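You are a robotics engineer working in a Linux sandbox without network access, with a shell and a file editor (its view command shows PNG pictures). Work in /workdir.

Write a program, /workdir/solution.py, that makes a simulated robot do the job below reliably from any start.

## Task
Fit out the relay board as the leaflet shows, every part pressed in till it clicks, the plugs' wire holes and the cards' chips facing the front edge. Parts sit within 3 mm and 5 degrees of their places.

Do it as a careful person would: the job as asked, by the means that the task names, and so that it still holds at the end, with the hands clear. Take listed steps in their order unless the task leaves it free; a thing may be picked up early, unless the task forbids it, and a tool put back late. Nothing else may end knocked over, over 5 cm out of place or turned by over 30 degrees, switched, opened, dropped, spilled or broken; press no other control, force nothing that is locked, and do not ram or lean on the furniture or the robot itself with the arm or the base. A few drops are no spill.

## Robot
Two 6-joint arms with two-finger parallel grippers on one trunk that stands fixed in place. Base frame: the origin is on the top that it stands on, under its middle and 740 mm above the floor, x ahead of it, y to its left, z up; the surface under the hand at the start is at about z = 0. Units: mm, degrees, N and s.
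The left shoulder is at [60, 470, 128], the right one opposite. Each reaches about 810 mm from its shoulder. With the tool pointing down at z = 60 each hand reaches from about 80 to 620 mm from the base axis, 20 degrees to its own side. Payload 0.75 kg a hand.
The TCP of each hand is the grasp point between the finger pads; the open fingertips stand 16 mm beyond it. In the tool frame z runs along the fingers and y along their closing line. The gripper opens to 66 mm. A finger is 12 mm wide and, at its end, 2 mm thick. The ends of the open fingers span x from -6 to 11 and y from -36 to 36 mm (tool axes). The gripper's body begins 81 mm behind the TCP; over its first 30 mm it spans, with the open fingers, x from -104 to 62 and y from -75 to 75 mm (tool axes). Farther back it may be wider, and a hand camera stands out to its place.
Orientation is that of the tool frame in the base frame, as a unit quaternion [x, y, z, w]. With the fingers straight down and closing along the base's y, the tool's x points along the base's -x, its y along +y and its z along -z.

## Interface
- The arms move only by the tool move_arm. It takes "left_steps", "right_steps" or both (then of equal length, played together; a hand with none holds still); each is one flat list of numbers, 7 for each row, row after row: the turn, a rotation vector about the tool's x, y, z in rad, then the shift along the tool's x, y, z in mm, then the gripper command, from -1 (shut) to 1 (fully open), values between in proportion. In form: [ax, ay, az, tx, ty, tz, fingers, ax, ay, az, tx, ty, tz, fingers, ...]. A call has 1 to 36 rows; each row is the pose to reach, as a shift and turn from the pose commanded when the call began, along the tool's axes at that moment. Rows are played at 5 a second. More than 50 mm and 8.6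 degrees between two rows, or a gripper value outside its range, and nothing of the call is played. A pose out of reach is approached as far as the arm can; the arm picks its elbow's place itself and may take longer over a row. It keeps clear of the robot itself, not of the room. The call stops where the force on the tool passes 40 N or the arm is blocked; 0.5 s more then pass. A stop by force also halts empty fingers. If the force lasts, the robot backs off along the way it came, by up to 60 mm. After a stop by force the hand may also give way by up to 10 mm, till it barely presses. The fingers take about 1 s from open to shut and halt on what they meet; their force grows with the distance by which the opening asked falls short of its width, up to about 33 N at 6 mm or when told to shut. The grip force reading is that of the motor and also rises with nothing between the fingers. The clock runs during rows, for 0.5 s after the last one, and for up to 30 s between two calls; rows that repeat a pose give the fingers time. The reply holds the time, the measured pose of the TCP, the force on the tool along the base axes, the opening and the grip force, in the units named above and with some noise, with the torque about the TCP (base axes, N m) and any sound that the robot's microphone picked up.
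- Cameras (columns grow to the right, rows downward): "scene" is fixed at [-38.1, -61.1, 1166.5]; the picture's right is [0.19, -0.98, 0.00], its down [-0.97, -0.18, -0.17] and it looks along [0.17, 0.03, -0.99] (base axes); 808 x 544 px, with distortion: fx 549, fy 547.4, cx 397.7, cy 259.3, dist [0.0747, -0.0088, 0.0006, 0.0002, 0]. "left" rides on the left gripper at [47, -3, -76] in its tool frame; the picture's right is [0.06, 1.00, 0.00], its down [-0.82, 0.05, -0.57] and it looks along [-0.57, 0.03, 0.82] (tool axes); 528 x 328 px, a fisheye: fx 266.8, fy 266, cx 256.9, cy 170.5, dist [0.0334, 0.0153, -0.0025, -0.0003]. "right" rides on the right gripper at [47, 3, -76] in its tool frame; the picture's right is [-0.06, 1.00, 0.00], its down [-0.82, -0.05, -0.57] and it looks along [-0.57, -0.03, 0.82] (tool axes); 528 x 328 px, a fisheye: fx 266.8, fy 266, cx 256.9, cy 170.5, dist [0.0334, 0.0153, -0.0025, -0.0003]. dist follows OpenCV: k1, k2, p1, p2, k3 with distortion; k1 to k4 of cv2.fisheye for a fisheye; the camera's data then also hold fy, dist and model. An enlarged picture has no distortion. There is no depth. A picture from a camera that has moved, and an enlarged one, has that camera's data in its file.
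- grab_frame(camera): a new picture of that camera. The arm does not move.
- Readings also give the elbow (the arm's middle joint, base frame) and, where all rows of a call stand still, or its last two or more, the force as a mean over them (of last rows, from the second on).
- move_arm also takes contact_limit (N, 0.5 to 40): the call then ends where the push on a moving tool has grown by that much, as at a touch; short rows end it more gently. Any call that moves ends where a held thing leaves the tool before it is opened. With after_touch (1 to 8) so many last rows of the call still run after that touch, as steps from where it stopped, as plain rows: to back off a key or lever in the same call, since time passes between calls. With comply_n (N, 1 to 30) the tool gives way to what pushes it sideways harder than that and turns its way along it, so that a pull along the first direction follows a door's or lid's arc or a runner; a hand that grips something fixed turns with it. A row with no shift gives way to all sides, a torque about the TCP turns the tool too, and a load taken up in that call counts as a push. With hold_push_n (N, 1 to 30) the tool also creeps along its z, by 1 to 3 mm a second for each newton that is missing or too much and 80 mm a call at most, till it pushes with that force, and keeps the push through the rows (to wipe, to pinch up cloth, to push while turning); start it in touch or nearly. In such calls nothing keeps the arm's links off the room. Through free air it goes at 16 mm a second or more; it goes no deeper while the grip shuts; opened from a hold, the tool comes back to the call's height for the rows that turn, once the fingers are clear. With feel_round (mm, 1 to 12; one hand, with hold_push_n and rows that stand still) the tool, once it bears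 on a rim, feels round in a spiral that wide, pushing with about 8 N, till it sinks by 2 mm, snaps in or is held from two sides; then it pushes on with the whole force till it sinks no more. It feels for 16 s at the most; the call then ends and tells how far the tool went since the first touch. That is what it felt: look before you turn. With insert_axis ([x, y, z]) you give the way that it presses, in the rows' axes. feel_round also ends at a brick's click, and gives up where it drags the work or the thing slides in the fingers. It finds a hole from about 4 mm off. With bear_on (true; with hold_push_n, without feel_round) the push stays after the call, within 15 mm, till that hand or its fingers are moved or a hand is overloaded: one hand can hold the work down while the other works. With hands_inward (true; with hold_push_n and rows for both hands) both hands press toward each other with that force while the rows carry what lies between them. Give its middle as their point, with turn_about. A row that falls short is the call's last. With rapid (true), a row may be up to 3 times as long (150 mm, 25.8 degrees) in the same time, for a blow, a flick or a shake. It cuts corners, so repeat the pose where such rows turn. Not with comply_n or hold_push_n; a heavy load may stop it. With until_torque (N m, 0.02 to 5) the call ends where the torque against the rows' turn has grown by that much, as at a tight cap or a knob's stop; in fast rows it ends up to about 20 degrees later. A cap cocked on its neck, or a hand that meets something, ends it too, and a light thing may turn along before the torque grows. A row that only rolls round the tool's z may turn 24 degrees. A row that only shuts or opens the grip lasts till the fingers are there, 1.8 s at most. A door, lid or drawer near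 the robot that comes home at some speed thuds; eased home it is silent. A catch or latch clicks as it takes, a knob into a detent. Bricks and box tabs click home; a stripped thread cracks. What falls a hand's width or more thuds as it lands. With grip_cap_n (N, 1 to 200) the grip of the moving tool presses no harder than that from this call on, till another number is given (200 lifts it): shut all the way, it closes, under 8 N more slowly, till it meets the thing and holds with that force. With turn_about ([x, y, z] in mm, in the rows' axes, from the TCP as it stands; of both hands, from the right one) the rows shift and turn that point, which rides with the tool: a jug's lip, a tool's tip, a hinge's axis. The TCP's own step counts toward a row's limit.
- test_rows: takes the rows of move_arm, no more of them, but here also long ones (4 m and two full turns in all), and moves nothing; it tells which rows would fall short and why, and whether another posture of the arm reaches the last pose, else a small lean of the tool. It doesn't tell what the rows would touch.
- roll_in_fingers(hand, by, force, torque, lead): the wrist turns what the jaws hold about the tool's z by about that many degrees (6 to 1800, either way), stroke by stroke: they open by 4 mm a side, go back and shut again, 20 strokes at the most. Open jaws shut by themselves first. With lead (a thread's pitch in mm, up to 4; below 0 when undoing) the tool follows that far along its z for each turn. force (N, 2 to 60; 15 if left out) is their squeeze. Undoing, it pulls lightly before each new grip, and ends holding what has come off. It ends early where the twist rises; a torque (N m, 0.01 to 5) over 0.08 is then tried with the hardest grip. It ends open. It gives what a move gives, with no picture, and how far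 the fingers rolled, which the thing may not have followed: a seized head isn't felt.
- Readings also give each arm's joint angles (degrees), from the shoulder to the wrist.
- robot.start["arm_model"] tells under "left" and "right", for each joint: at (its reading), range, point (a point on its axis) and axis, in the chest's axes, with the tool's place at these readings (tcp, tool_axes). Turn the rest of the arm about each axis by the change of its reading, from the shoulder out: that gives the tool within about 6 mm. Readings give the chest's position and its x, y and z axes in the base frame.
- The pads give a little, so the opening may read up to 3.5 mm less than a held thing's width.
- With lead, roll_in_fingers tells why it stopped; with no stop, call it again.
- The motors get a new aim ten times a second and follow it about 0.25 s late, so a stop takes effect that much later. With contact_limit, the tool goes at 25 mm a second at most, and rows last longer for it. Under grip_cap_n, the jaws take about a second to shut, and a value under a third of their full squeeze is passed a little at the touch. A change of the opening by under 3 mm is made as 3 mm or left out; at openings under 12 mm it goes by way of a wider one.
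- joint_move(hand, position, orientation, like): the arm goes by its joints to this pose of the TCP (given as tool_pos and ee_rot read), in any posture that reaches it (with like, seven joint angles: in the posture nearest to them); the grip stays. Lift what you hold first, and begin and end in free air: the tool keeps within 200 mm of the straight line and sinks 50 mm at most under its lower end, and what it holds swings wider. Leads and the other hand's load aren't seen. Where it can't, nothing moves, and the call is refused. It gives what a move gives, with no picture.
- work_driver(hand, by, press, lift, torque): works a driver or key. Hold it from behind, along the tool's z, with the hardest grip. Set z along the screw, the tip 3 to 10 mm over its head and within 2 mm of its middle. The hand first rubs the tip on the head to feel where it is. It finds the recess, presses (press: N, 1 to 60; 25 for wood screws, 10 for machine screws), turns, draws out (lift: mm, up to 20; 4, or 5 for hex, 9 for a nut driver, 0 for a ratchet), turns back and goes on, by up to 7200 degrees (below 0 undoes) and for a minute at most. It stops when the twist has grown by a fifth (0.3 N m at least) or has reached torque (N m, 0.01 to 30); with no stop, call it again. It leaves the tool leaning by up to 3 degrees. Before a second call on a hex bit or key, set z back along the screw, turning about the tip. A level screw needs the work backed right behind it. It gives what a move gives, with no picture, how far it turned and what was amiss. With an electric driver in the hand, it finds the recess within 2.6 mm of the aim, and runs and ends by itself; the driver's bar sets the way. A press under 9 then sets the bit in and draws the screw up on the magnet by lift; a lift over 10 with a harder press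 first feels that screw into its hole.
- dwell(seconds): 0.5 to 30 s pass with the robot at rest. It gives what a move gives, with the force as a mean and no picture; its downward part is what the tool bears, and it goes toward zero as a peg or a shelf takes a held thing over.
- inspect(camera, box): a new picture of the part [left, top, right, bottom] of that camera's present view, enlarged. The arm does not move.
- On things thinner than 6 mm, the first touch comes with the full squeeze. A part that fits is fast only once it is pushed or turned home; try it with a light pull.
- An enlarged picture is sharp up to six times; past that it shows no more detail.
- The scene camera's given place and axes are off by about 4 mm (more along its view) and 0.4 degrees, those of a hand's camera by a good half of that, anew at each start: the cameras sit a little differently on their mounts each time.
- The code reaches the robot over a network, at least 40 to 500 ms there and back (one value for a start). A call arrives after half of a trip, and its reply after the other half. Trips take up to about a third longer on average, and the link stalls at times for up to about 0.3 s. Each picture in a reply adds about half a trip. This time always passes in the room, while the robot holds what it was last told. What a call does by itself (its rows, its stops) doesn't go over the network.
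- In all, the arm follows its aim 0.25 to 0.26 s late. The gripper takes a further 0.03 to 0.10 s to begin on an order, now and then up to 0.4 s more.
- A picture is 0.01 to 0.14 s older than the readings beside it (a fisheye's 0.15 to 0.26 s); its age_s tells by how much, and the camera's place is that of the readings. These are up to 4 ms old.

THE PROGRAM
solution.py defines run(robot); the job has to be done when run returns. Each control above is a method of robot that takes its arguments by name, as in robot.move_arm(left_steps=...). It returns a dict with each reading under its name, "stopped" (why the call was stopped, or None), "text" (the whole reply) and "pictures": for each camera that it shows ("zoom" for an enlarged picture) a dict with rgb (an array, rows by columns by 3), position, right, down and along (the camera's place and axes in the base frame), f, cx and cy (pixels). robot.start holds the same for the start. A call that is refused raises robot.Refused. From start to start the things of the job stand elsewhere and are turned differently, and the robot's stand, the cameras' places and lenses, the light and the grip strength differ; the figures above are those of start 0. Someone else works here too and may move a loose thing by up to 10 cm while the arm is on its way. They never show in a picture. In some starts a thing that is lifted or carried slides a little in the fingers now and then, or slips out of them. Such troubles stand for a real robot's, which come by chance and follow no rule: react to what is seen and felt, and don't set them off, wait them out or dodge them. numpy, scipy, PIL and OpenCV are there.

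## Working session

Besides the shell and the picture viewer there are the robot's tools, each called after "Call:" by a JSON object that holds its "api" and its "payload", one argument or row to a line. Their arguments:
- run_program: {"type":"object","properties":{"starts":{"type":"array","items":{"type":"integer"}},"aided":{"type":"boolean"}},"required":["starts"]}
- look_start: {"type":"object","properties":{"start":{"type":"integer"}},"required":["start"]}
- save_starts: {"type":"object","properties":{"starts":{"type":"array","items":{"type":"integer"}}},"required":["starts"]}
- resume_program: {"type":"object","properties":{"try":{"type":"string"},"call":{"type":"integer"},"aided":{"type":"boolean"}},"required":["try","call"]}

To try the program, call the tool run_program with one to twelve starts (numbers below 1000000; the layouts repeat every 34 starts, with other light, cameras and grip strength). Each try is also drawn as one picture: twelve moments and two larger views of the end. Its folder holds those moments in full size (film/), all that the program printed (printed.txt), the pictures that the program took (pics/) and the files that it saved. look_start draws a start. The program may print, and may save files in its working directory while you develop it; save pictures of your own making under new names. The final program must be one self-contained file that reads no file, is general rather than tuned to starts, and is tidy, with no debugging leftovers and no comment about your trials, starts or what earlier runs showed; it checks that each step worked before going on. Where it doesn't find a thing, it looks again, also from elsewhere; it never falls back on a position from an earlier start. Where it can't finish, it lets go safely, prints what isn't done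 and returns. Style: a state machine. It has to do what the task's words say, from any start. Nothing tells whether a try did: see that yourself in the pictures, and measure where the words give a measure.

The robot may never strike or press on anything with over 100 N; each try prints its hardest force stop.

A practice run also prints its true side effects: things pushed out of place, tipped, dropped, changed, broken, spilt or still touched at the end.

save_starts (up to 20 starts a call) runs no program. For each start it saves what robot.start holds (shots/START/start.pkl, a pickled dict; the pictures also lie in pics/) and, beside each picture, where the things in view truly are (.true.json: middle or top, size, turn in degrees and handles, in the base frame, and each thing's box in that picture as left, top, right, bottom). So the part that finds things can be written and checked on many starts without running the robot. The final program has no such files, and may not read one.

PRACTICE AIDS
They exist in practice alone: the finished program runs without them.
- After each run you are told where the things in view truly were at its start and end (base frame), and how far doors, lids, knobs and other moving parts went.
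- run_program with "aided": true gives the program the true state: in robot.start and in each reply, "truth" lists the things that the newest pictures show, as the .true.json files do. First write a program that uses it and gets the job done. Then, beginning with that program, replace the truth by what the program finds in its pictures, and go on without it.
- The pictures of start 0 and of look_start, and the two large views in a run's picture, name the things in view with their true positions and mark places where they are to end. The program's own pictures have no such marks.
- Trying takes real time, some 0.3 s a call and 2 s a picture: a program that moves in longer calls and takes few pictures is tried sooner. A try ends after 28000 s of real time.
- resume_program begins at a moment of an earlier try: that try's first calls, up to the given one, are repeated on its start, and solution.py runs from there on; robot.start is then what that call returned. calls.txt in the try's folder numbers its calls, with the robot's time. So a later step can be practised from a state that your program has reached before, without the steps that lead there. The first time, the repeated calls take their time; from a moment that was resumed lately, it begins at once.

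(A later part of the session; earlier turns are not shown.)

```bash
        arm.glide(path, opening)

    def park(self, arm):
        if arm not in self.parked:
            path = self.way(arm, facing((260, 480 * arm.side, 230), 0, 0))
            if path is None:
                raise Stopped("no clear way")
            arm.glide(path, FULL_OPENING)
            self.parked.add(arm)

    def visit(self, arm, poses):
        """Takes the open hand to the first of these poses that it can get to; gives that pose or None."""
        room = self.airspace()
        for pose in poses:
            if arm.solve(pose) is not None and room.free(pose, OPEN_HAND, 10):
                path = self.way(arm, pose)
                if path is not None:
                    self.travel(arm, path, FULL_OPENING)
                    return pose
        return None

    # ------------------------------------------------------------ the board

    def furnish(self, tall_things=()):
        """Maps what stands fixed: the robot, the board, the leaflet and other tall things."""
        self.furniture = room = Room()
        for corners in ROBOT_BODY + list(tall_things):
            room.add(corners)
        room.add(carry(self.board, box(*BOARD_SIZE, (0, 8))))
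        for socket in SOCKETS:
            room.add(carry(self.board, socket.housing().corners))
        for w in np.arange(0, LEAFLET_LENGTH, 12):
            room.add(carry(self.leaflet, box((w * 0.5 - 4, 250), LEAFLET_WIDTH + 16, (0, (w + 12) * 0.866))))

    def locate(self):
        """Finds the board and the leaflet roughly, from the scene camera."""
        for arm in self.arms:
            self.park(arm)
        for _ in range(3):
            picture = self.robot.grab_frame(camera="scene")["pictures"]["scene"]
            view = View(picture, given_pose(picture))
            (self.board, board_match), (self.leaflet, leaflet_match) = find_board(view), find_leaflet(view)
            note('board', self.board[:2, 3], board_match, 'leaflet', self.leaflet[:2, 3], leaflet_match)
            if board_match > 0.4 and leaflet_match > 0.3:
                self.furnish()
                return self.calibrate
        return self.finish

    def calibrate(self):
        """Learns each arm's errors from pictures of its fingertips and of the board."""
        sights, rough = [], self.board
        for arm in self.arms:
            view = arm.look((257, 150), 125)
            tips = measure_fingertips(view, arm.width)
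            for yaw, tilt, roll, back in CALIBRATION_VIEWS:
                turn = turn_z(yaw - 30 * arm.side) @ turn_x(roll) @ facing((0, 0, 0), 0, tilt, back) @ shift(25)
                places = (carry(self.board, (-25, y * arm.side, 0)) for y in (30, 55, 80, 105))
                if self.visit(arm, (shift(*place) @ turn for place in places)) is None:
                    continue
                guess = self.board if arm.errors.any() else find_board(arm.look())[0]
                close = arm.look((257, 125), 125)
                edges = measure_board(close, guess)
                if edges is not None:
                    sights += [(arm, close, edges, False)] + [(arm, view, tips, True)] * 3 * (tips is not None)
                    tips = None
                    self.board, residual = calibrate(self.arms, self.board, sights)
                    note(arm.name, len(edges.points), f'{residual:.2f}', self.board[:2, 3], arm.errors)
            if sum(sight[0] is arm and not sight[3] for sight in sights) < 4:
                self.tries["calibrate"] += 1
                return self.calibrate if self.tries["calibrate"] < 3 else self.finish
        self.leaflet = self.board @ inverse(rough) @ self.leaflet
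        self.furnish()
        dump(kind='board', board=self.board, leaflet=self.leaflet)  # note
        return self.take_stock

    # ------------------------------------------------------------ finding parts

    def missing(self):
        wanted = collections.Counter(socket.takes for socket in SOCKETS if socket.name not in self.mounted)
        return [KINDS[name] for name in wanted - collections.Counter(part.kind.name for part in self.loose)]

    def survey(self, arm, place, yaw, tilt):
        """A wide look at the table round a place, or None where the arm cannot get there."""
        poses = (facing(place, yaw + turn, tilt + lean, back) @ shift(-10)
                 for lean in (0, -15, 15, -30) for turn in (0, 40, -40, 90, -90) for back in (230, 170))
        if self.visit(arm, poses) is None:
            return None
        hidden = [carry(self.board, box(*np.add(BOARD_SIZE, 8), (-BOARD_TOP, 12))),
                  leaflet_points(self.leaflet, (-218, 218), (-4, LEAFLET_LENGTH)).reshape(-1, 3)]
        hidden += [part.corners for part in self.mounted.values()] + ROBOT_BODY[:2] + ROBOT_BODY[3:]
        return Survey(arm.look(), hidden)

    def follow_up(self, surveys, dismissed):
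        """Examines the spots of these surveys that no known part accounts for, the plainest to see first."""
        spots = [(shade, place, survey.eye) for survey in surveys for shade, place in survey.spots()]
        spots.sort(key=lambda spot: (spot[0] <= DARK) * 1000 + np.linalg.norm((spot[1] - spot[2])[:2]))
        for shade, place, eye in spots:
            ray = (place - eye) / np.linalg.norm(place - eye)
            known = [part.middle for part in self.loose] + dismissed
            explained = any(np.linalg.norm(np.cross(point - eye, ray)) < 23 for point in known)
            if not explained and any(SHADE[solid.colour] == shade for kind in self.missing() for solid in kind.solids):
                if self.examine(place) is None:
                    dismissed.append(place)

    def take_stock(self):
        """Surveys each side of the table and examines what lies there."""
        tall_things, dismissed = [], []
        jitter = 35 * min(self.tries["stock"], 2)
        for arm in self.arms[::-1]:
            surveys = []
            for x, y, yaw, tilt in SURVEY_VIEWS if self.missing() else ():
                place = np.array([x, y * arm.side, 0]) + jitter * self.rng.uniform(-1, 1, 3) * [1, 1, 0]
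                survey = self.survey(arm, place, yaw * arm.side + jitter * self.rng.uniform(-1, 1), tilt)
                if survey is not None:
                    surveys.append(survey.summary(self.board[0, 3] + 140))
            if not self.tries["stock"]:
                tall_things += [thing for survey in surveys for thing in survey.tall]
                self.furnish(tall_things)
            self.follow_up(surveys, dismissed)
        self.tries["stock"] += 1
        note('missing', [k.name for k in self.missing()])
        return self.take_stock if self.missing() and self.tries["stock"] < 2 else self.choose

    def viewpoints(self, arm, place, part, taken):
        """Poses from which to see a part, unlike those taken: its ends if it lies, else its corners."""
        outward = heading(place - arm.shoulder[:3, 3])
        if part is None:
            angles = [(turn + outward, tilt) for tilt in (-15, 8) for turn in (0, 60, -60, 120, -120, 180)]
        else:
            axis = heading(part.pose[:, 0 if abs(part.pose[2, 2]) > 0.9 else 2])
            turns = (40, 140, -40, -140) if abs(part.pose[2, 2]) > 0.9 else (18, -162, -25, 155, 50, -130, -50, 130)
            angles = [(axis + turn, tilt) for tilt in (-24, -10) for turn in turns]
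            angles += [(outward + turn, 10) for turn in (0, 90, -90)]
        angles += [(outward + turn, tilt) for tilt in (-30, -42) for turn in (0, 35, -35)]
        for yaw, tilt in angles:
            for back in (95, 130):
                pose = facing(place, yaw, tilt, back)
                eye = carry(pose, arm.mount[:3, 3])
                if all(np.linalg.norm(eye - other) > 55 for other in taken):
                    yield pose

    def examine(self, place):
        """Looks at a place from several sides till it is sure what lies there; keeps and gives that part."""
        arms = sorted(self.arms, key=lambda arm: np.linalg.norm(place - arm.shoulder[:3, 3]) + 80 * (arm in self.parked))
        best, best_rating, readings, taken, blanks = None, 0.0, [], [], 0
        while len(taken) < 7 and blanks < 3:
            arm = next((arm for arm in arms if self.visit(arm, self.viewpoints(arm, place, best, taken)) is not None), None)
            if arm is None:
                break
            view = arm.look_at(box(64, 64, 44) + place, 0)
            taken.append(view.pose[:3, 3])
            readings = Reader(view, place).read(self.missing(), [part for part in readings[:3] if part.cover > 0.6])
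            rating = rate(readings)
            note('read', place, f'{rating:.2f}', [(p.kind.name, int(p.score), round(p.fit, 2), round(p.cover, 2)) for p in readings[:2]])
            blanks += rating < 0.1 and best is None
            if rating > max(best_rating, 0.1):
                best, best_rating, place = readings[0], rating, readings[0].middle
            if rating >= 1:
                break
        if best_rating < 0.4:
            return None
        best.fresh = True
        self.loose = [part for part in self.loose if np.linalg.norm(part.middle - best.middle) > 12] + [best]
        note('found', best.kind.name, best.middle, best.pose[:3, 2], heading(best.pose[:, 1]))
        return best

    def search(self):
        """The part is not where it was thought to be: looks at that place, then round it."""
        place = self.part.middle * [1, 1, 0] + [0, 0, 12]
        self.loose = [part for part in self.loose if part is not self.part]
        kind, dismissed = self.part.kind, []
        arm = min(self.arms, key=lambda arm: np.linalg.norm(place - arm.shoulder[:3, 3]))
        for offset in ((0, 0), (90, 0), (-90, 0), (0, 130), (0, -130)):
            survey = self.survey(arm, place + [*offset, 0], 0, 5)
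            if survey is not None:
                self.follow_up([survey.summary(1000)], dismissed)
            if kind not in self.missing():
                break
        return self.choose

    # ------------------------------------------------------------ one part at a time

    def choose(self):
        """Takes the next empty socket in the leaflet's order and plans the next move for it."""
        todo = [socket for socket in SOCKETS if socket.name not in self.mounted and self.tries[socket.name] < 12]
        if not todo:
            return self.finish
        self.socket = todo[0]
        self.tries[self.socket.name] += 1
        seat = self.board @ self.socket.seat()
        parts = sorted((part for part in self.loose if part.kind.name == self.socket.takes),
                       key=lambda part: (not part.upright, gap(part.pose, seat)))
        if not parts:
            self.tries[self.socket.name] += 4
            return self.take_stock
        for self.part in parts:
            self.move = Planner(self.arms, self.room(self.part), self.part, seat, self.rng).next_move()
            if self.move is not None:
                note('PLAN', self.socket.name, self.part.kind.name, self.move.arm.name, self.move.inserts, f'{self.move.cost:.1f}', self.part.middle, self.move.target[:3, 3], 'tilt', [round(math.degrees(math.acos(min(1, -(p @ self.move.hold)[2, 2])))) for p in (self.part.pose, self.move.target)], self.move.span)
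                return self.approach
        self.tries[self.socket.name] += 4
        return self.choose

    def approach(self):
        """Stands off the part and checks where it is."""
        part, move, arm = self.part, self.move, self.move.arm
        self.travel(arm, self.way(arm, part.pose @ move.hold @ shift(z=-STAND_OFF)), FULL_OPENING)
        readings = Reader(arm.look_at(part.corners, 14), part.middle).read([part.kind], [part])
        same = next((reading for reading in readings if reading.like(part)), None)
        note('pre', [(p.like(part), int(p.score), round(p.fit, 2), round(p.cover, 2)) for p in readings[:3]], same and same.middle - part.middle)
        if same is not None and same.fit > 0.5 and same.score > readings[0].score - 25:
            moved = np.linalg.norm(same.middle - part.middle)
            part.pose = same.pose @ turn_z(180 * (same.pose[:3, 1] @ part.pose[:3, 1] < 0))
            return self.grasp if moved < 5 else self.choose
        if part.fresh and part.doubted:
            return self.grasp
        self.loose.remove(part)
        found = self.examine(part.middle)
        if found is None:
            return self.search
        found.doubted = found.like(part) and np.linalg.norm(found.middle - part.middle) < 3
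        return self.choose

    def grasp(self):
        """Goes in along the fingers, shuts them and lifts the part."""
        part, move, arm = self.part, self.move, self.move.arm
        tool = part.pose @ move.hold
        part.fresh = False
        arm.play([arm.aim], move.span + 2 * GRIP_GAP)
        arm.glide(arm.straight(tool @ shift(z=-36), 20))
        arm.home_in(tool @ shift(z=-36), FINGERTIP, 1.0, 1.5)
        arm.play(arm.straight(tool, 6) + [arm.solve(tool, 0)] * 2)
        note('at grasp', carry(tool, FINGERTIP) - carry(arm.pose, FINGERTIP), arm.push)
        arm.play([arm.aim] * 3, 0)
        note('width', arm.width, move.span, arm.reply[arm.name + '_grip_force'])
        if not self.holding():
            raise Stopped("the fingers did not meet the part")
        self.held = True
        move.hold = squeezed(part.kind, inverse(part.pose) @ arm.pose)
        arm.glide(arm.straight(shift(z=12) @ tool, 6) + arm.line(arm.solve(shift(z=12) @ tool, 0), arm.solve(shift(z=LIFT) @ tool, 0), 25))
        self.check_hold()
        return self.insert if move.inserts else self.set_down

    def holding(self):
        return -4.5 < self.move.arm.width - self.move.span < 2.5

    def check_hold(self):
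        """Measures how the part sits in the fingers; tells whether it could."""
        kind, move, arm = self.part.kind, self.move, self.move.arm
        if not self.holding():
            raise Stopped("the part is no longer in the fingers")
        view = arm.look_at(carry(arm.pose @ inverse(move.hold), kind.corners), 14)
        dump(kind='hold', name=kind.name, hold=move.hold, n=view.n)  # note
        hold, fit = measure_hold(view, kind, move.hold)
        note('hold', kind.name, f'{fit:.2f}', step_of(inverse(hold) @ move.hold @ shift(*FINGERTIP))[:3] - FINGERTIP, step_of(inverse(hold) @ move.hold)[3:])
        if fit > 0.5:
            move.hold = hold
        return fit > 0.5

    def load(self):
        """Points over the fingers and the part between them, in the tool frame."""
        part = carry(inverse(self.move.hold), surface_points(self.part.kind.corners, 12))
        return np.vstack([finger_points(round(self.move.span), 2.5), part])

    def let_go(self):
        """Opens the fingers a little and draws them back along their length."""
        arm = self.move.arm
        arm.play([arm.aim] * 2, self.move.span + 2 * GRIP_GAP)
        self.held = False
        tool = arm.true_pose(arm.aim)
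        arm.play(arm.straight(tool @ shift(z=-30), 8))
        arm.glide(arm.straight(tool @ shift(z=-STAND_OFF), 25))

    def set_down(self):
        """Puts the part on the table, where it can be taken by a better hold or by the other hand."""
        part, move, arm = self.part, self.move, self.move.arm
        self.travel(arm, self.way(arm, shift(z=LIFT) @ move.target @ move.hold, self.load()))
        self.check_hold()
        tool = shift(z=0.2) @ move.target @ move.hold
        arm.glide(arm.straight(shift(z=22) @ tool, 20))
        arm.home_in(shift(z=22) @ tool, inverse(move.hold)[:3, 3], 3.0, 1.0)
        arm.play(arm.straight(tool, 5) + [arm.solve(tool, 0)] * 3)
        part.pose = arm.pose @ inverse(move.hold)
        note('set', step_of(inverse(move.target) @ part.pose), arm.push)
        part.pose = shift(*(part.middle - carry(move.target, part.kind.middle)) * [1, 1, 0]) @ move.target
        self.let_go()
        return self.choose

    def insert(self):
        """Brings the part's foot just over its socket."""
        move, arm, socket = self.move, self.move.arm, self.socket
        depth = socket.size[2] - socket.floor
        self.travel(arm, self.way(arm, shift(z=max(depth + 40, LIFT - 8)) @ move.target @ move.hold, self.load()))
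        self.check_hold()
        arm.look((257, 125), 125)  # note
        foot = inverse(move.hold)[:3, 3]
        arm.glide(arm.straight(shift(z=depth + 18) @ move.target @ move.hold, 15))
        hover = shift(z=depth + 4) @ move.target @ move.hold
        arm.glide(arm.straight(hover, 6))
        arm.home_in(hover, foot, 0.3, 1.5)
        return self.press

    def press(self):
        """Lowers the part into its socket and pushes till it clicks."""
        move, arm, socket = self.move, self.move.arm, self.socket
        seated = move.target @ move.hold
        depth = socket.size[2] - socket.floor
        heard, idle = "", arm.push
        for height in [depth - 3.5, *np.arange(min(depth - 7, 12), 0.5, -4), *np.arange(0, -14, -2.0)]:
            path = arm.straight(shift(z=height) @ seated, 2.5)
            heard = arm.play(path + path[-1:])
            offset = step_of(inverse(move.target) @ arm.pose @ inverse(move.hold))
            note(f'press {height:.1f}', offset, arm.reply[arm.name + '_contact_force'], arm.width)
            if "click" in heard or arm.push - idle > 29 or (offset[2] > depth - 2 and arm.push - idle > 12):
                break
        if "click" not in heard:
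            if offset[2] > 4:
                raise Stopped("the part did not go into its socket")
        arm.play(arm.straight(shift(z=offset[2]) @ seated, 4))
        self.loose.remove(self.part)
        self.part.pose = move.target
        self.mounted[socket.name] = self.part
        print(f"{socket.name}: {self.part.kind.name} is in" + " NO CLICK" * ("click" not in heard))
        self.let_go()
        arm.play([arm.aim] * 2, FULL_OPENING)  # note
        arm.look_at(self.part.corners, 25)  # note
        return self.choose

    # ------------------------------------------------------------ trouble and the end

    def recover(self):
        """Gets the hand clear after a stop; puts down what it still holds, or looks for what it lost."""
        self.tries["recover"] += 1
        if self.tries["recover"] > 25:
            return None
        for arm in self.arms:
            if arm not in self.parked:
                if self.move is not None and arm is self.move.arm and not (self.held and self.holding()):
                    arm.play([arm.aim], arm.width + 8)
                goal = arm.raised(arm.aim, arm.pose[2, 3] + 60 * (arm.pose[2, 3] < 130))
                if goal is not None:
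                    arm.glide(arm.line(arm.aim, goal, 10) or [arm.aim])
        if self.move is None:
            return self.take_stock if self.tries["stock"] or all(a.errors.any() for a in self.arms) else self.locate
        if self.held and self.holding():
            self.check_hold()
            self.part.pose = self.move.arm.pose @ inverse(self.move.hold)
            planner = Planner(self.arms, self.room(self.part), self.part, self.board @ self.socket.seat(), self.rng)
            move = planner.carry_on([replace(self.move, inserts=False)])
            if move is None:
                return None
            self.move = move
            return self.set_down
        if self.held:
            self.held, self.part.pose = False, self.move.arm.pose @ inverse(self.move.hold)
        return self.search if self.part in self.loose else self.choose

    def finish(self):
        for arm in self.arms:
            self.park(arm)
        return None


def run(robot):
    robot = Rec(robot)  # note
    job = Job(robot)
    job.run()
    left = [socket.name for socket in SOCKETS if socket.name not in job.mounted]
    print("Not fitted: " + ", ".join(left) if left else "All parts are in.")
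    print('cpu', round(time.process_time()), 'clock', _state['clock'], 'calls', _state['n'])  # note
E
python - <<'E'
p='/workdir/src/e_parts.py';t=open(p).read()
t=t.replace("    fit: float = 0.0\n","    fit: float = 0.0\n    fresh: bool = False\n    doubted: bool = False\n")
t+='''

def rate(readings):
    """How far the best of these readings can be trusted: 1 or more is sure."""
    if not readings:
        return 0.0
    best = readings[0]
    margin = best.score - next((other.score for other in readings if not other.like(best)), 0)
    quality = min(best.fit / 0.6, (best.cover - 0.5) / 0.25, 1)
    return max(quality, 0) * min(0.5 + margin / 56, 1)


def squeezed(kind, hold):
    """A hold once the pads have squared and centred the part."""
    axis = np.abs(hold[:3, 1]).argmax()
    wanted = np.eye(3)[axis] * np.sign(hold[axis, 1])
    result = nudge(np.r_[0, 0, 0, np.degrees(np.cross(hold[:3, 1], wanted))])
    result = shift(*kind.middle) @ result @ shift(*-kind.middle) @ hold
    result[axis, 3] = (kind.body[:, axis].min() + kind.body[:, axis].max()) / 2
    return result


def measure_hold(view, kind, hold):
    """The hold that a picture of the part in the fingers shows, and the share of its edges that fit."""
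    pads = shift(*FINGERTIP * [1, 1, 0.6])
    scale = view.scale(view.tool[:3, 3])
    pose, fit = fit_edges(view, lambda pose, reach: kind.edges(view, pose, reach),
                          lambda x: view.tool @ pads @ nudge(x) @ inverse(hold @ pads), (1.5, 0.4, 0.7, 0.5, 3, 0.7),
                          [max(int(reach * scale), 3) for reach in (2.0, 1.0, 0.5, 0.3)])
    return inverse(pose) @ view.tool, fit
'''
open(p,'w').write(t)
p='/workdir/src/f_room.py';t=open(p).read()
a=t.index('class Survey')
t=t[:a]+'''class Survey:
    """What a wide picture shows of the table: spots where parts may lie, and tall things behind them."""
    CELL = 1.5

    def __init__(self, view, hidden, beyond):
        for corners in hidden:
            view.paint(view.blind, corners, 1)
        self.eye = view.pose[:3, 3]
        (x, y), radius = self.eye[:2], 1.4 * self.eye[2]
        grid = level_grid((max(x - radius, -40), min(x + radius, 680)), (max(y - radius, -700), min(y + radius, 700)),
                          11.0, self.CELL)
        shown = view.shows(grid) & (np.hypot(grid[..., 0] - x, grid[..., 1] - y) < radius)
        rgb = view.resample(grid) * shown[..., None]
        shade_of = shades(rgb)
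        self.spots = []
        for shade in set(SHADE.values()):
            if shade == PLAIN:
                mask = lettering(rgb, 2.0, 0.25) & (cv2.erode(shown.astype(np.uint8), np.ones((7, 7))) > 0)
                mask &= cv2.blur((shade_of > PLAIN).astype(np.float32), (15, 15)) < 0.15
            else:
                mask = (shade_of == shade) & shown
            for cells in patches(mask, 3):
                area, length = len(cells) * self.CELL ** 2, np.ptp(cells, axis=0).max() * self.CELL
                if (300 if shade == DARK else 70) < area < 4000 and length < 95:
                    self.spots.append((shade, grid[tuple(cells.T)].mean(0, float), self.eye))
        level = cv2.blur(rgb.mean(2), (5, 5))
        table = np.percentile(level[shown], 60) if shown.any() else 0
        dark = ((level < 0.7 * table) & shown & (grid[..., 0] > beyond)).astype(np.uint8)
        dark = cv2.morphologyEx(dark, cv2.MORPH_OPEN, np.ones((31, 31)), borderValue=0)
        self.tall = [grid[tuple(cells[::7].T)] * [1, 1, 0] + [0, 0, 130] for cells in patches(dark, 1)]
'''
open(p,'w').write(t)
p='/workdir/src/h_job.py';t=open(p).read()
t=t.replace("return Survey(arm.look(), hidden)","return Survey(arm.look(), hidden, self.board[0, 3] + 140)").replace("[(shade, place, survey.eye) for survey in surveys for shade, place in survey.spots()]","[spot for survey in surveys for spot in survey.spots]").replace("survey.summary(self.board[0, 3] + 140)","survey").replace("survey.summary(1000)","survey")
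open(p,'w').write(t)
E
sed -i 's/^import functools/import collections\nimport functools/' src/a_geometry.py
cd dev; cat > w14.py <<'E'
from w3 import *
dump=lambda **k:None
def layout(s):
    st=start_of(s);job=Job(Fake(st));p=st['pictures']['scene'];v=View(p,given_pose(p))
    f=f'../tmp/lay{s}.pkl'
    if not os.path.exists(f):pickle.dump((find_board(v)[0],find_leaflet(v)[0]),open(f,'wb'))
    job.board,job.leaflet=pickle.load(open(f,'rb'));job.furnish([box((490,700),(400,650),(0,130))])
    T=json.load(open(f'../shots/{s}/pics/000_scene.true.json'));T=T if isinstance(T,list) else T['things']
    for t in T:
        k=KINDS[kname(t['name'])];r=k.rests[0] if t['tilt']<5 else min(k.rests[1:],key=lambda r:abs(carry(r,k.corners)[:,2].max()-t['foot_top_z'][1])+abs(r[2,2])*9)
        job.loose.append(Part(k,shift(*t['centre'][:2])@turn_z(t['yaw']-90)@r))
    return job
if __name__=='__main__':
  for s in map(int,sys.argv[1:]):
    job=layout(s);t0=time.process_time();o=[]
    for so in SOCKETS:
        seat=job.board@so.seat();P=sorted((p for p in job.loose if p.kind.name==so.takes),key=lambda p:(not p.upright,gap(p.pose,seat)))
        if not P:continue
        p=P[0];w=''
        for i in range(6):
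            pl=Planner(job.arms,job.room(p),p,seat,job.rng);m=pl.next_move()
            if m is None:w+='NONE'+str(len(pl.fits));break
            a=m.arm;job.part,job.move,job.held=p,m,True
            r=job.airspace().route(a,a.solve(shift(z=LIFT)@p.pose@m.hold),a.solve(shift(z=LIFT)@m.target@m.hold),job.load());job.held=False
            r2=job.airspace().route(a,a.solve(facing((260,480*a.side,230),0,0)),a.solve(p.pose@m.hold@shift(z=-STAND_OFF)),OPEN_HAND)
            w+=(a.name[0].upper() if m.inserts else a.name[0])+'!'*(r is None)+'?'*(r2 is None);p.pose=m.target
            if m.inserts:job.loose.remove(p);job.mounted[so.name]=p;w+=str(round(math.degrees(math.acos(min(1,-m.hold[2,2])))) or '');break
        o.append(w)
    print(s,f'{time.process_time()-t0:.0f}s',' '.join(o))
E
(python w14.py $(seq 0 16) > ../tmp/p1.txt 2>&1 &) ; python w14.py $(seq 17 33); sleep 20; cat ../tmp/p1.txt
```

```text
17 19s lllL R24 L lL L L24 llllll R lL llL lL llL L rrR24 L12 R
18 13s lL L L llL L llL rl?llll R llL lL llL lL lrL rR24 rR24 R
19 33s llllll L L12 L llL llL llL rrrrrr R llL llL lL llllL lL rR24 llL R
20 9s lL R lL llL llL lL12 R R llL lL llL llL12 R24 rR R rR
21 17s NONE40 NONE36 R L12 llllL24 L lR rrrrrl R llL llL lL24 llL24 R24 rR R rR
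22 14s llL R L12 L24 L lR rrrrrr R llL lrR llL24 llL24 R rR rrR rR
23 11s llL R L L L lL12 R R llL lllL lL llL12 R12 rR R R12
24 22s rL12 R L12 L24 L lllllR R R24 lL llllll llL24 lL24 R rR R rR
25 15s llL R12 L llL L llL R rrrrrr lL rL lL lllL R24 R12 rR R
26 15s llL R L L L llL12 rrrrrr R12 lL lL lllL llL R12 rR rrR R
27 10s llL R L12 L24 L lR R rrrrrr lL llL lL12 llL24 R12 rR R R
28 8s llL12 R L lL L L12 R R lL lL llL llL12 R24 rrR rrR R
29 12s llR R L12 lL24 L lR R rrrrrr lL lL lL24 llR24 R12 rrrR rR R
30 11s llL R L lL lL llL R R llL llL llL lL R12 rl!L rrR rR
31 6s lL12 R llL12 lL24 L lR R R lL lL lL24 lL24 rR rrR R R
32 10s lL R L llL llL llL12 R R lL llL llL llL12 R24 rR R R
33 11s llL R L llL lL lL R R llllL llL NONE68 llL rrR24 R24 R!12 R
0 16s lL R L llL L L R R lL llllll llL lL rrR24 R24 R rrR
1 16s llL R L lL lL llL12 R rrrrrr lL NONE60 llL llL12 llL rrR R R
2 22s NONE36 NONE34 R L L L lL12 R rrrrrr llL llllll lL NONE60 R24 rR12 R rrR
3 16s llL R L12 lR24 L llR R rrrrrr lL lL lllR12 lL24 R rR rlllR R
4 18s llL R L llL L lL12 rrrrrr R lllL llL llL lL12 lrL rR rR R
5 5s llL12 R L12 lL24 L lR R R llL lR lL24 NONE40 R R R rR
6 22s lL R llL lL L lllL12 rrrrrr R llL llllL llL lL12 R24 R R rR
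7 24s llllL R L L24 L L24 rrrrrr R llL llL llL12 llL24 R12 rrR R R
8 14s lL R12 L L L L R rrrrrr lL lL llL llL lL rrR24 R R
9 13s llL R L lL12 L llL24 R R lL llL lL12 llllll llL R R R
10 7s lllL R L L L L12 R R llL llL lL lL12 R24 rR rR R
11 12s lL R12 L L12 L lL R rrrrrr llL lL lL l!l!L R24 rrR R rR
12 13s lL R24 L llL llL llL R R lllllL lL llL llL L24 rR24 R12 R
13 7s llL L L L L lL R R llL NONE40 lllL l!lL L24 rR24 rR24 R
14 10s lL R L L L lL12 rrrrrr R NONE44 llL llL lL rR24 rR12 R R
15 9s llL R L12 lL24 llL lR R R lL lL llR24 lL24 R rrR R R
16 6s llL R L lL lL lL12 NONE9 R lL llL NONE66 lL12 rR12 rrR R R
```

```bash
cd /workdir; ls; wc src/*; ls dev; cat src/a_geometry.py src/b_pictures.py
```

```text
dev
pics
runs
shots
solution.py
src
start0
tmp
   90   372  2749 src/a_geometry.py
  179  1039  9236 src/b_pictures.py
  114   745  5855 src/c_board.py
  264  1688 13768 src/d_arm.py
  305  1903 15146 src/e_parts.py
  149   920  7237 src/f_room.py
  129   854  7005 src/g_plan.py
  432  2467 22371 src/h_job.py
 1662  9988 83367 total
ba.py
base0.py
build.py
camlib.py
kin.py
lib.py
mont.py
rec.py
sock.py
t1.py
t2.py
t3.py
t4.py
t5.py
t6.py
t7.py
t8.py
t9.py
u1.py
u10.py
u11.py
u12.py
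u13.py
u2.py
u3.py
u4.py
u5.py
u6.py
u7.py
u8.py
u9.py
v1.py
v2.py
w1.py
w10.py
w11.py
w12.py
w13.py
w14.py
w2.py
w3.py
w4.py
w5.py
w6.py
w7.py
w8.py
w9.py
x1.py
"""Fits out the relay board: heat sinks, converter, relays, cards, fuses and plugs.

Lengths are in mm and angles in degrees; a pose is a 4x4 matrix in the base frame.
"""
import collections
import functools
import itertools
import math
from dataclasses import dataclass, field, replace

import cv2
import numpy as np
from scipy.spatial.transform import Rotation

cv2.setNumThreads(1)


# ---------------------------------------------------------------- geometry

def shift(x=0.0, y=0.0, z=0.0):
    return np.array([[1.0, 0, 0, x], [0, 1, 0, y], [0, 0, 1, z], [0, 0, 0, 1]])


def turn_x(angle):
    c, s = math.cos(math.radians(angle)), math.sin(math.radians(angle))
    return np.array([[1, 0, 0, 0], [0, c, -s, 0], [0, s, c, 0], [0, 0, 0, 1]])


def turn_y(angle):
    c, s = math.cos(math.radians(angle)), math.sin(math.radians(angle))
    return np.array([[c, 0, s, 0], [0, 1, 0, 0], [-s, 0, c, 0], [0, 0, 0, 1]])


def turn_z(angle):
    c, s = math.cos(math.radians(angle)), math.sin(math.radians(angle))
    return np.array([[c, -s, 0, 0], [s, c, 0, 0], [0, 0, 1, 0], [0, 0, 0, 1]])


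def pose_of(position, rotation):
    pose = np.eye(4)
    pose[:3, :3], pose[:3, 3] = rotation, position
    return pose


def nudge(step):
    """The pose for six numbers: a shift and a rotation vector."""
    return pose_of(step[:3], cv2.Rodrigues(np.radians(np.asarray(step[3:6], float)))[0])


def step_of(pose):
    return np.r_[pose[:3, 3], Rotation.from_matrix(pose[:3, :3]).as_rotvec(degrees=True)]


def inverse(pose):
    back = pose[:3, :3].T
    return pose_of(-back @ pose[:3, 3], back)


def carry(pose, points):
    return np.asarray(points, float) @ pose[:3, :3].T + pose[:3, 3]


def heading(vector):
    return math.degrees(math.atan2(vector[1], vector[0]))


def gap(a, b):
    """The level distance between two poses."""
    return math.hypot(a[0, 3] - b[0, 3], a[1, 3] - b[1, 3])


def box(xs, ys, zs):
    """The corners of a box; a single number stands for that size about zero."""
    spans = [(-s / 2, s / 2) if np.isscalar(s) else s for s in (xs, ys, zs)]
    return np.array(list(itertools.product(*spans)), float)


def robust_fit(residuals, spread, noise, start=None, rounds=4):
    """Least squares that discounts outliers; spread is how far from zero each unknown may lie."""
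    spread = np.asarray(spread, float)
    x = np.zeros(len(spread)) if start is None else np.array(start, float)
    for _ in range(rounds):
        r = residuals(x)
        slopes = np.stack([residuals(x + d) - r for d in np.eye(len(x)) * 0.01], 1) / 0.01
        weighted = slopes.T / (noise ** 2 + r ** 2)
        x -= np.linalg.solve(weighted @ slopes + np.diag(spread ** -2), weighted @ r + x / spread ** 2)
    return x


DOWN = turn_y(180)
# ---------------------------------------------------------------- pictures

def tint(rgb):
    """Colour features in which shading counts for little: three of hue, one of brightness."""
    logs = np.log(np.asarray(rgb, np.float32) + 12)
    level = logs.mean(-1, keepdims=True)
    return np.concatenate([logs - level, 0.35 * level], -1)


def given_pose(picture):
    u, _, v = np.linalg.svd(np.array([picture["right"], picture["down"], picture["along"]], float).T)
    return pose_of(picture["position"], u @ v)


@dataclass
class Solid:
    """A convex body of one colour."""
    corners: np.ndarray
    colour: tuple


@dataclass
class Edges:
    """Points of a model, the pixels where they were found and the directions that count."""
    points: np.ndarray
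    pixels: np.ndarray
    normals: np.ndarray
    sought: int

    def misses(self, view, pose):
        return ((view.project(carry(pose, self.points)) - self.pixels) * self.normals).sum(1)


class View:
    """A picture and the pose of its camera."""

    def __init__(self, picture, pose, blinds=()):
        self.rgb = np.ascontiguousarray(picture["rgb"], np.uint8)
        self.pose = pose
        self.focal = np.array([picture["f"], picture.get("fy", picture["f"])], float)
        self.centre = np.array([picture["cx"], picture["cy"]], float)
        self.bend = picture.get("dist")
        self.fisheye = picture.get("model") == "fisheye"
        self.blind = np.zeros(self.rgb.shape[:2], np.uint8)
        for corners in blinds:
            self.paint(self.blind, corners, 1)

    def project(self, points):
        local = (points - self.pose[:3, 3]) @ self.pose[:3, :3]
        flat = local[..., :2] / np.maximum(local[..., 2:], 1.0)
        if self.bend is not None:
            radius = np.linalg.norm(flat, axis=-1, keepdims=True) + 1e-9
            r = np.arctan(radius) if self.fisheye else radius
            scale = 1 + self.bend[0] * r ** 2 + self.bend[1] * r ** 4
            if self.fisheye:
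                scale += self.bend[2] * r ** 6 + self.bend[3] * r ** 8
            flat = flat * r / radius * np.maximum(scale, 0.9)
        return flat * self.focal + self.centre

    def scale(self, point):
        """How many pixels a millimetre takes at this point."""
        return self.focal[0] / carry(inverse(self.pose), point)[2]

    def on_level(self, pixels, z):
        """Where the rays of an undistorted picture meet the height z."""
        flat = (np.asarray(pixels, float) - self.centre) / self.focal
        rays = np.concatenate([flat, np.ones_like(flat[..., :1])], -1) @ self.pose[:3, :3].T
        return self.pose[:3, 3] + rays * (z - self.pose[2, 3]) / np.minimum(rays[..., 2:], -0.05)

    def paint(self, canvas, corners, value):
        outline = cv2.convexHull(np.clip(self.project(corners) * 8, -3e4, 3e4).astype(np.int32))
        cv2.fillConvexPoly(canvas, outline, value, shift=3)

    def shows(self, points, border=4):
        """Which of the points lie in the picture and clear of the hand."""
        u, v = np.moveaxis(np.rint(self.project(points)).astype(int), -1, 0)
        height, width = self.blind.shape
        inside = (u >= border) & (u < width - border) & (v >= border) & (v < height - border)
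        return inside & (self.blind[v.clip(0, height - 1), u.clip(0, width - 1)] == 0)

    def resample(self, points):
        pixels = self.project(points).astype(np.float32)
        return cv2.remap(self.rgb, pixels, None, cv2.INTER_LINEAR, borderMode=cv2.BORDER_REPLICATE)

    def owners(self, solids, pose):
        """For each pixel the index of the solid in front, or -1."""
        canvas = np.full(self.blind.shape, -1, np.int16)
        eye = carry(inverse(pose), self.pose[:3, 3])
        away = [np.linalg.norm(eye - eye.clip(s.corners.min(0), s.corners.max(0))) for s in solids]
        for index in np.argsort(away)[::-1]:
            self.paint(canvas, carry(pose, solids[index].corners), int(index))
        return canvas

    def outline(self, solids, pose, spacing):
        """Points along the visible outlines of solids, with outward normals and colours."""
        points, normals, indices = [], [], []
        for index, solid in enumerate(solids):
            pixels = self.project(carry(pose, solid.corners))
            ring = cv2.convexHull(pixels.astype(np.float32), returnPoints=False).ravel()
            for a, b in zip(ring, np.roll(ring, -1)):
                along = pixels[b] - pixels[a]
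                count = min(int(np.linalg.norm(along) / spacing), 60)
                if count:
                    share = (np.arange(count)[:, None] + 1) / (count + 1)
                    points += list(solid.corners[a] + share * (solid.corners[b] - solid.corners[a]))
                    normals += [np.array([along[1], -along[0]]) / np.linalg.norm(along)] * count
                    indices += [index] * count
        points, normals, indices = np.reshape(points, (-1, 3)), np.reshape(normals, (-1, 2)), np.array(indices, int)
        seen = self.shows(carry(pose, points), 6)
        points, normals, indices = points[seen], normals[seen], indices[seen]
        pixels, owners = self.project(carry(pose, points)), self.owners(solids, pose)
        inner, outer = (owners[tuple(np.rint(pixels + k * normals).astype(int).T[::-1])] for k in (-2, 3))
        colours = np.array([solid.colour for solid in solids] + [(-1, -1, -1)])
        clear = (inner == indices) & (colours[outer] != colours[indices]).any(1)
        return points[clear], normals[clear], colours[indices[clear]]

    def across(self, pixels, normals, offsets):
        """The colours along short lines through pixels."""
        lines = pixels[:, None] + offsets[:, None] * normals[:, None]
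        sideways = (normals[:, ::-1] * [1, -1])[:, None]
        return np.mean([cv2.remap(self.rgb, (lines + k * sideways).astype(np.float32), None, cv2.INTER_LINEAR,
                                  borderMode=cv2.BORDER_REPLICATE) for k in (-2, -1, 0, 1, 2)], 0)

    def seek(self, points, normals, pose, reach, colours=None):
        """Looks up to reach pixels across a model's lines for where its colour ends, or for any change."""
        if not len(points):
            return Edges(points, normals, normals, 0)
        pixels = self.project(carry(pose, points))
        offsets = np.arange(-reach - 3, reach + 4)
        profile = self.across(pixels, normals, offsets)
        if colours is None:
            level = np.log(profile.mean(2) + 12)
            rise = np.minimum(np.abs(level[:, 4:] - level[:, :-4])[:, 1:-1], 1.0) ** 0.5 / 5
        else:
            unlike = np.linalg.norm(tint(profile) - tint(colours)[:, None], axis=2)
            rise = (unlike[:, 4:] - unlike[:, :-4])[:, 1:-1] / (1 + (unlike[:, 1:-5] / 0.45) ** 2)
        best = (rise * (1 - 0.3 * (offsets[3:-3] / reach) ** 2)).argmax(1)
        rows = np.arange(len(best))
        near = best[:, None] + np.arange(6)
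        change = (np.diff(profile, axis=1)[rows[:, None], near] ** 2).sum(2) + 1e-6
        found = (change * (offsets[near] + 0.5)).sum(1) / change.sum(1)
        good = rise[rows, best] > 0.04
        return Edges(points[good], (pixels + found[:, None] * normals)[good], normals[good], len(points))

    def find_edges(self, solids, pose, reach, only=None):
        points, normals, colours = self.outline(solids, pose, 6)
        wanted = slice(None) if only is None else (colours[:, None] == np.array(only)).all(2).any(1)
        return self.seek(points[wanted], normals[wanted], pose, reach, colours[wanted])

    def along(self, creases, pose):
        """Points a millimetre apart on the creases in sight, their normals, and which crease each is on."""
        eye = carry(inverse(pose), self.pose[:3, 3])
        points, ahead, indices = [np.zeros((0, 3))], [np.zeros((0, 3))], []
        for index, (a, b, normal) in enumerate(creases):
            if (eye - a) @ normal > 0.2 * np.linalg.norm(eye - a):
                count = max(int(np.linalg.norm(b - a)) - 1, 1)
                points.append(a + (np.arange(count)[:, None] + 1) / (count + 1) * (b - a))
                ahead.append(points[-1] + (b - a) / 100)
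                indices += [index] * count
        points, ahead = np.vstack(points), np.vstack(ahead)
        course = self.project(carry(pose, ahead)) - self.project(carry(pose, points))
        normals = course[:, ::-1] * [1, -1] / np.linalg.norm(course, axis=1, keepdims=True)
        seen = self.shows(carry(pose, points), 6)
        return points[seen], normals[seen], np.array(indices, int)[seen]


def fit_edges(view, find, move, spread, reaches):
    """Moves a model till its edges lie on the picture's; gives the pose and the share of them that fit."""
    x = np.zeros(len(spread))
    for reach in reaches:
        edges = find(move(x), reach)
        x = robust_fit(lambda x: edges.misses(view, move(x)), spread, 0.2 * reach, x, 3)
    return move(x), (np.abs(edges.misses(view, move(x))) < 1.5).sum() / max(edges.sought, 1)


def level_grid(xs, ys, z, cell):
    """Points of a level plane, x along the rows and y along the columns."""
    x, y = np.meshgrid(np.arange(*xs, cell), np.arange(*ys, cell), indexing="ij")
    return np.dstack([x, y, np.full(x.shape, z)]).astype(np.float32)
```

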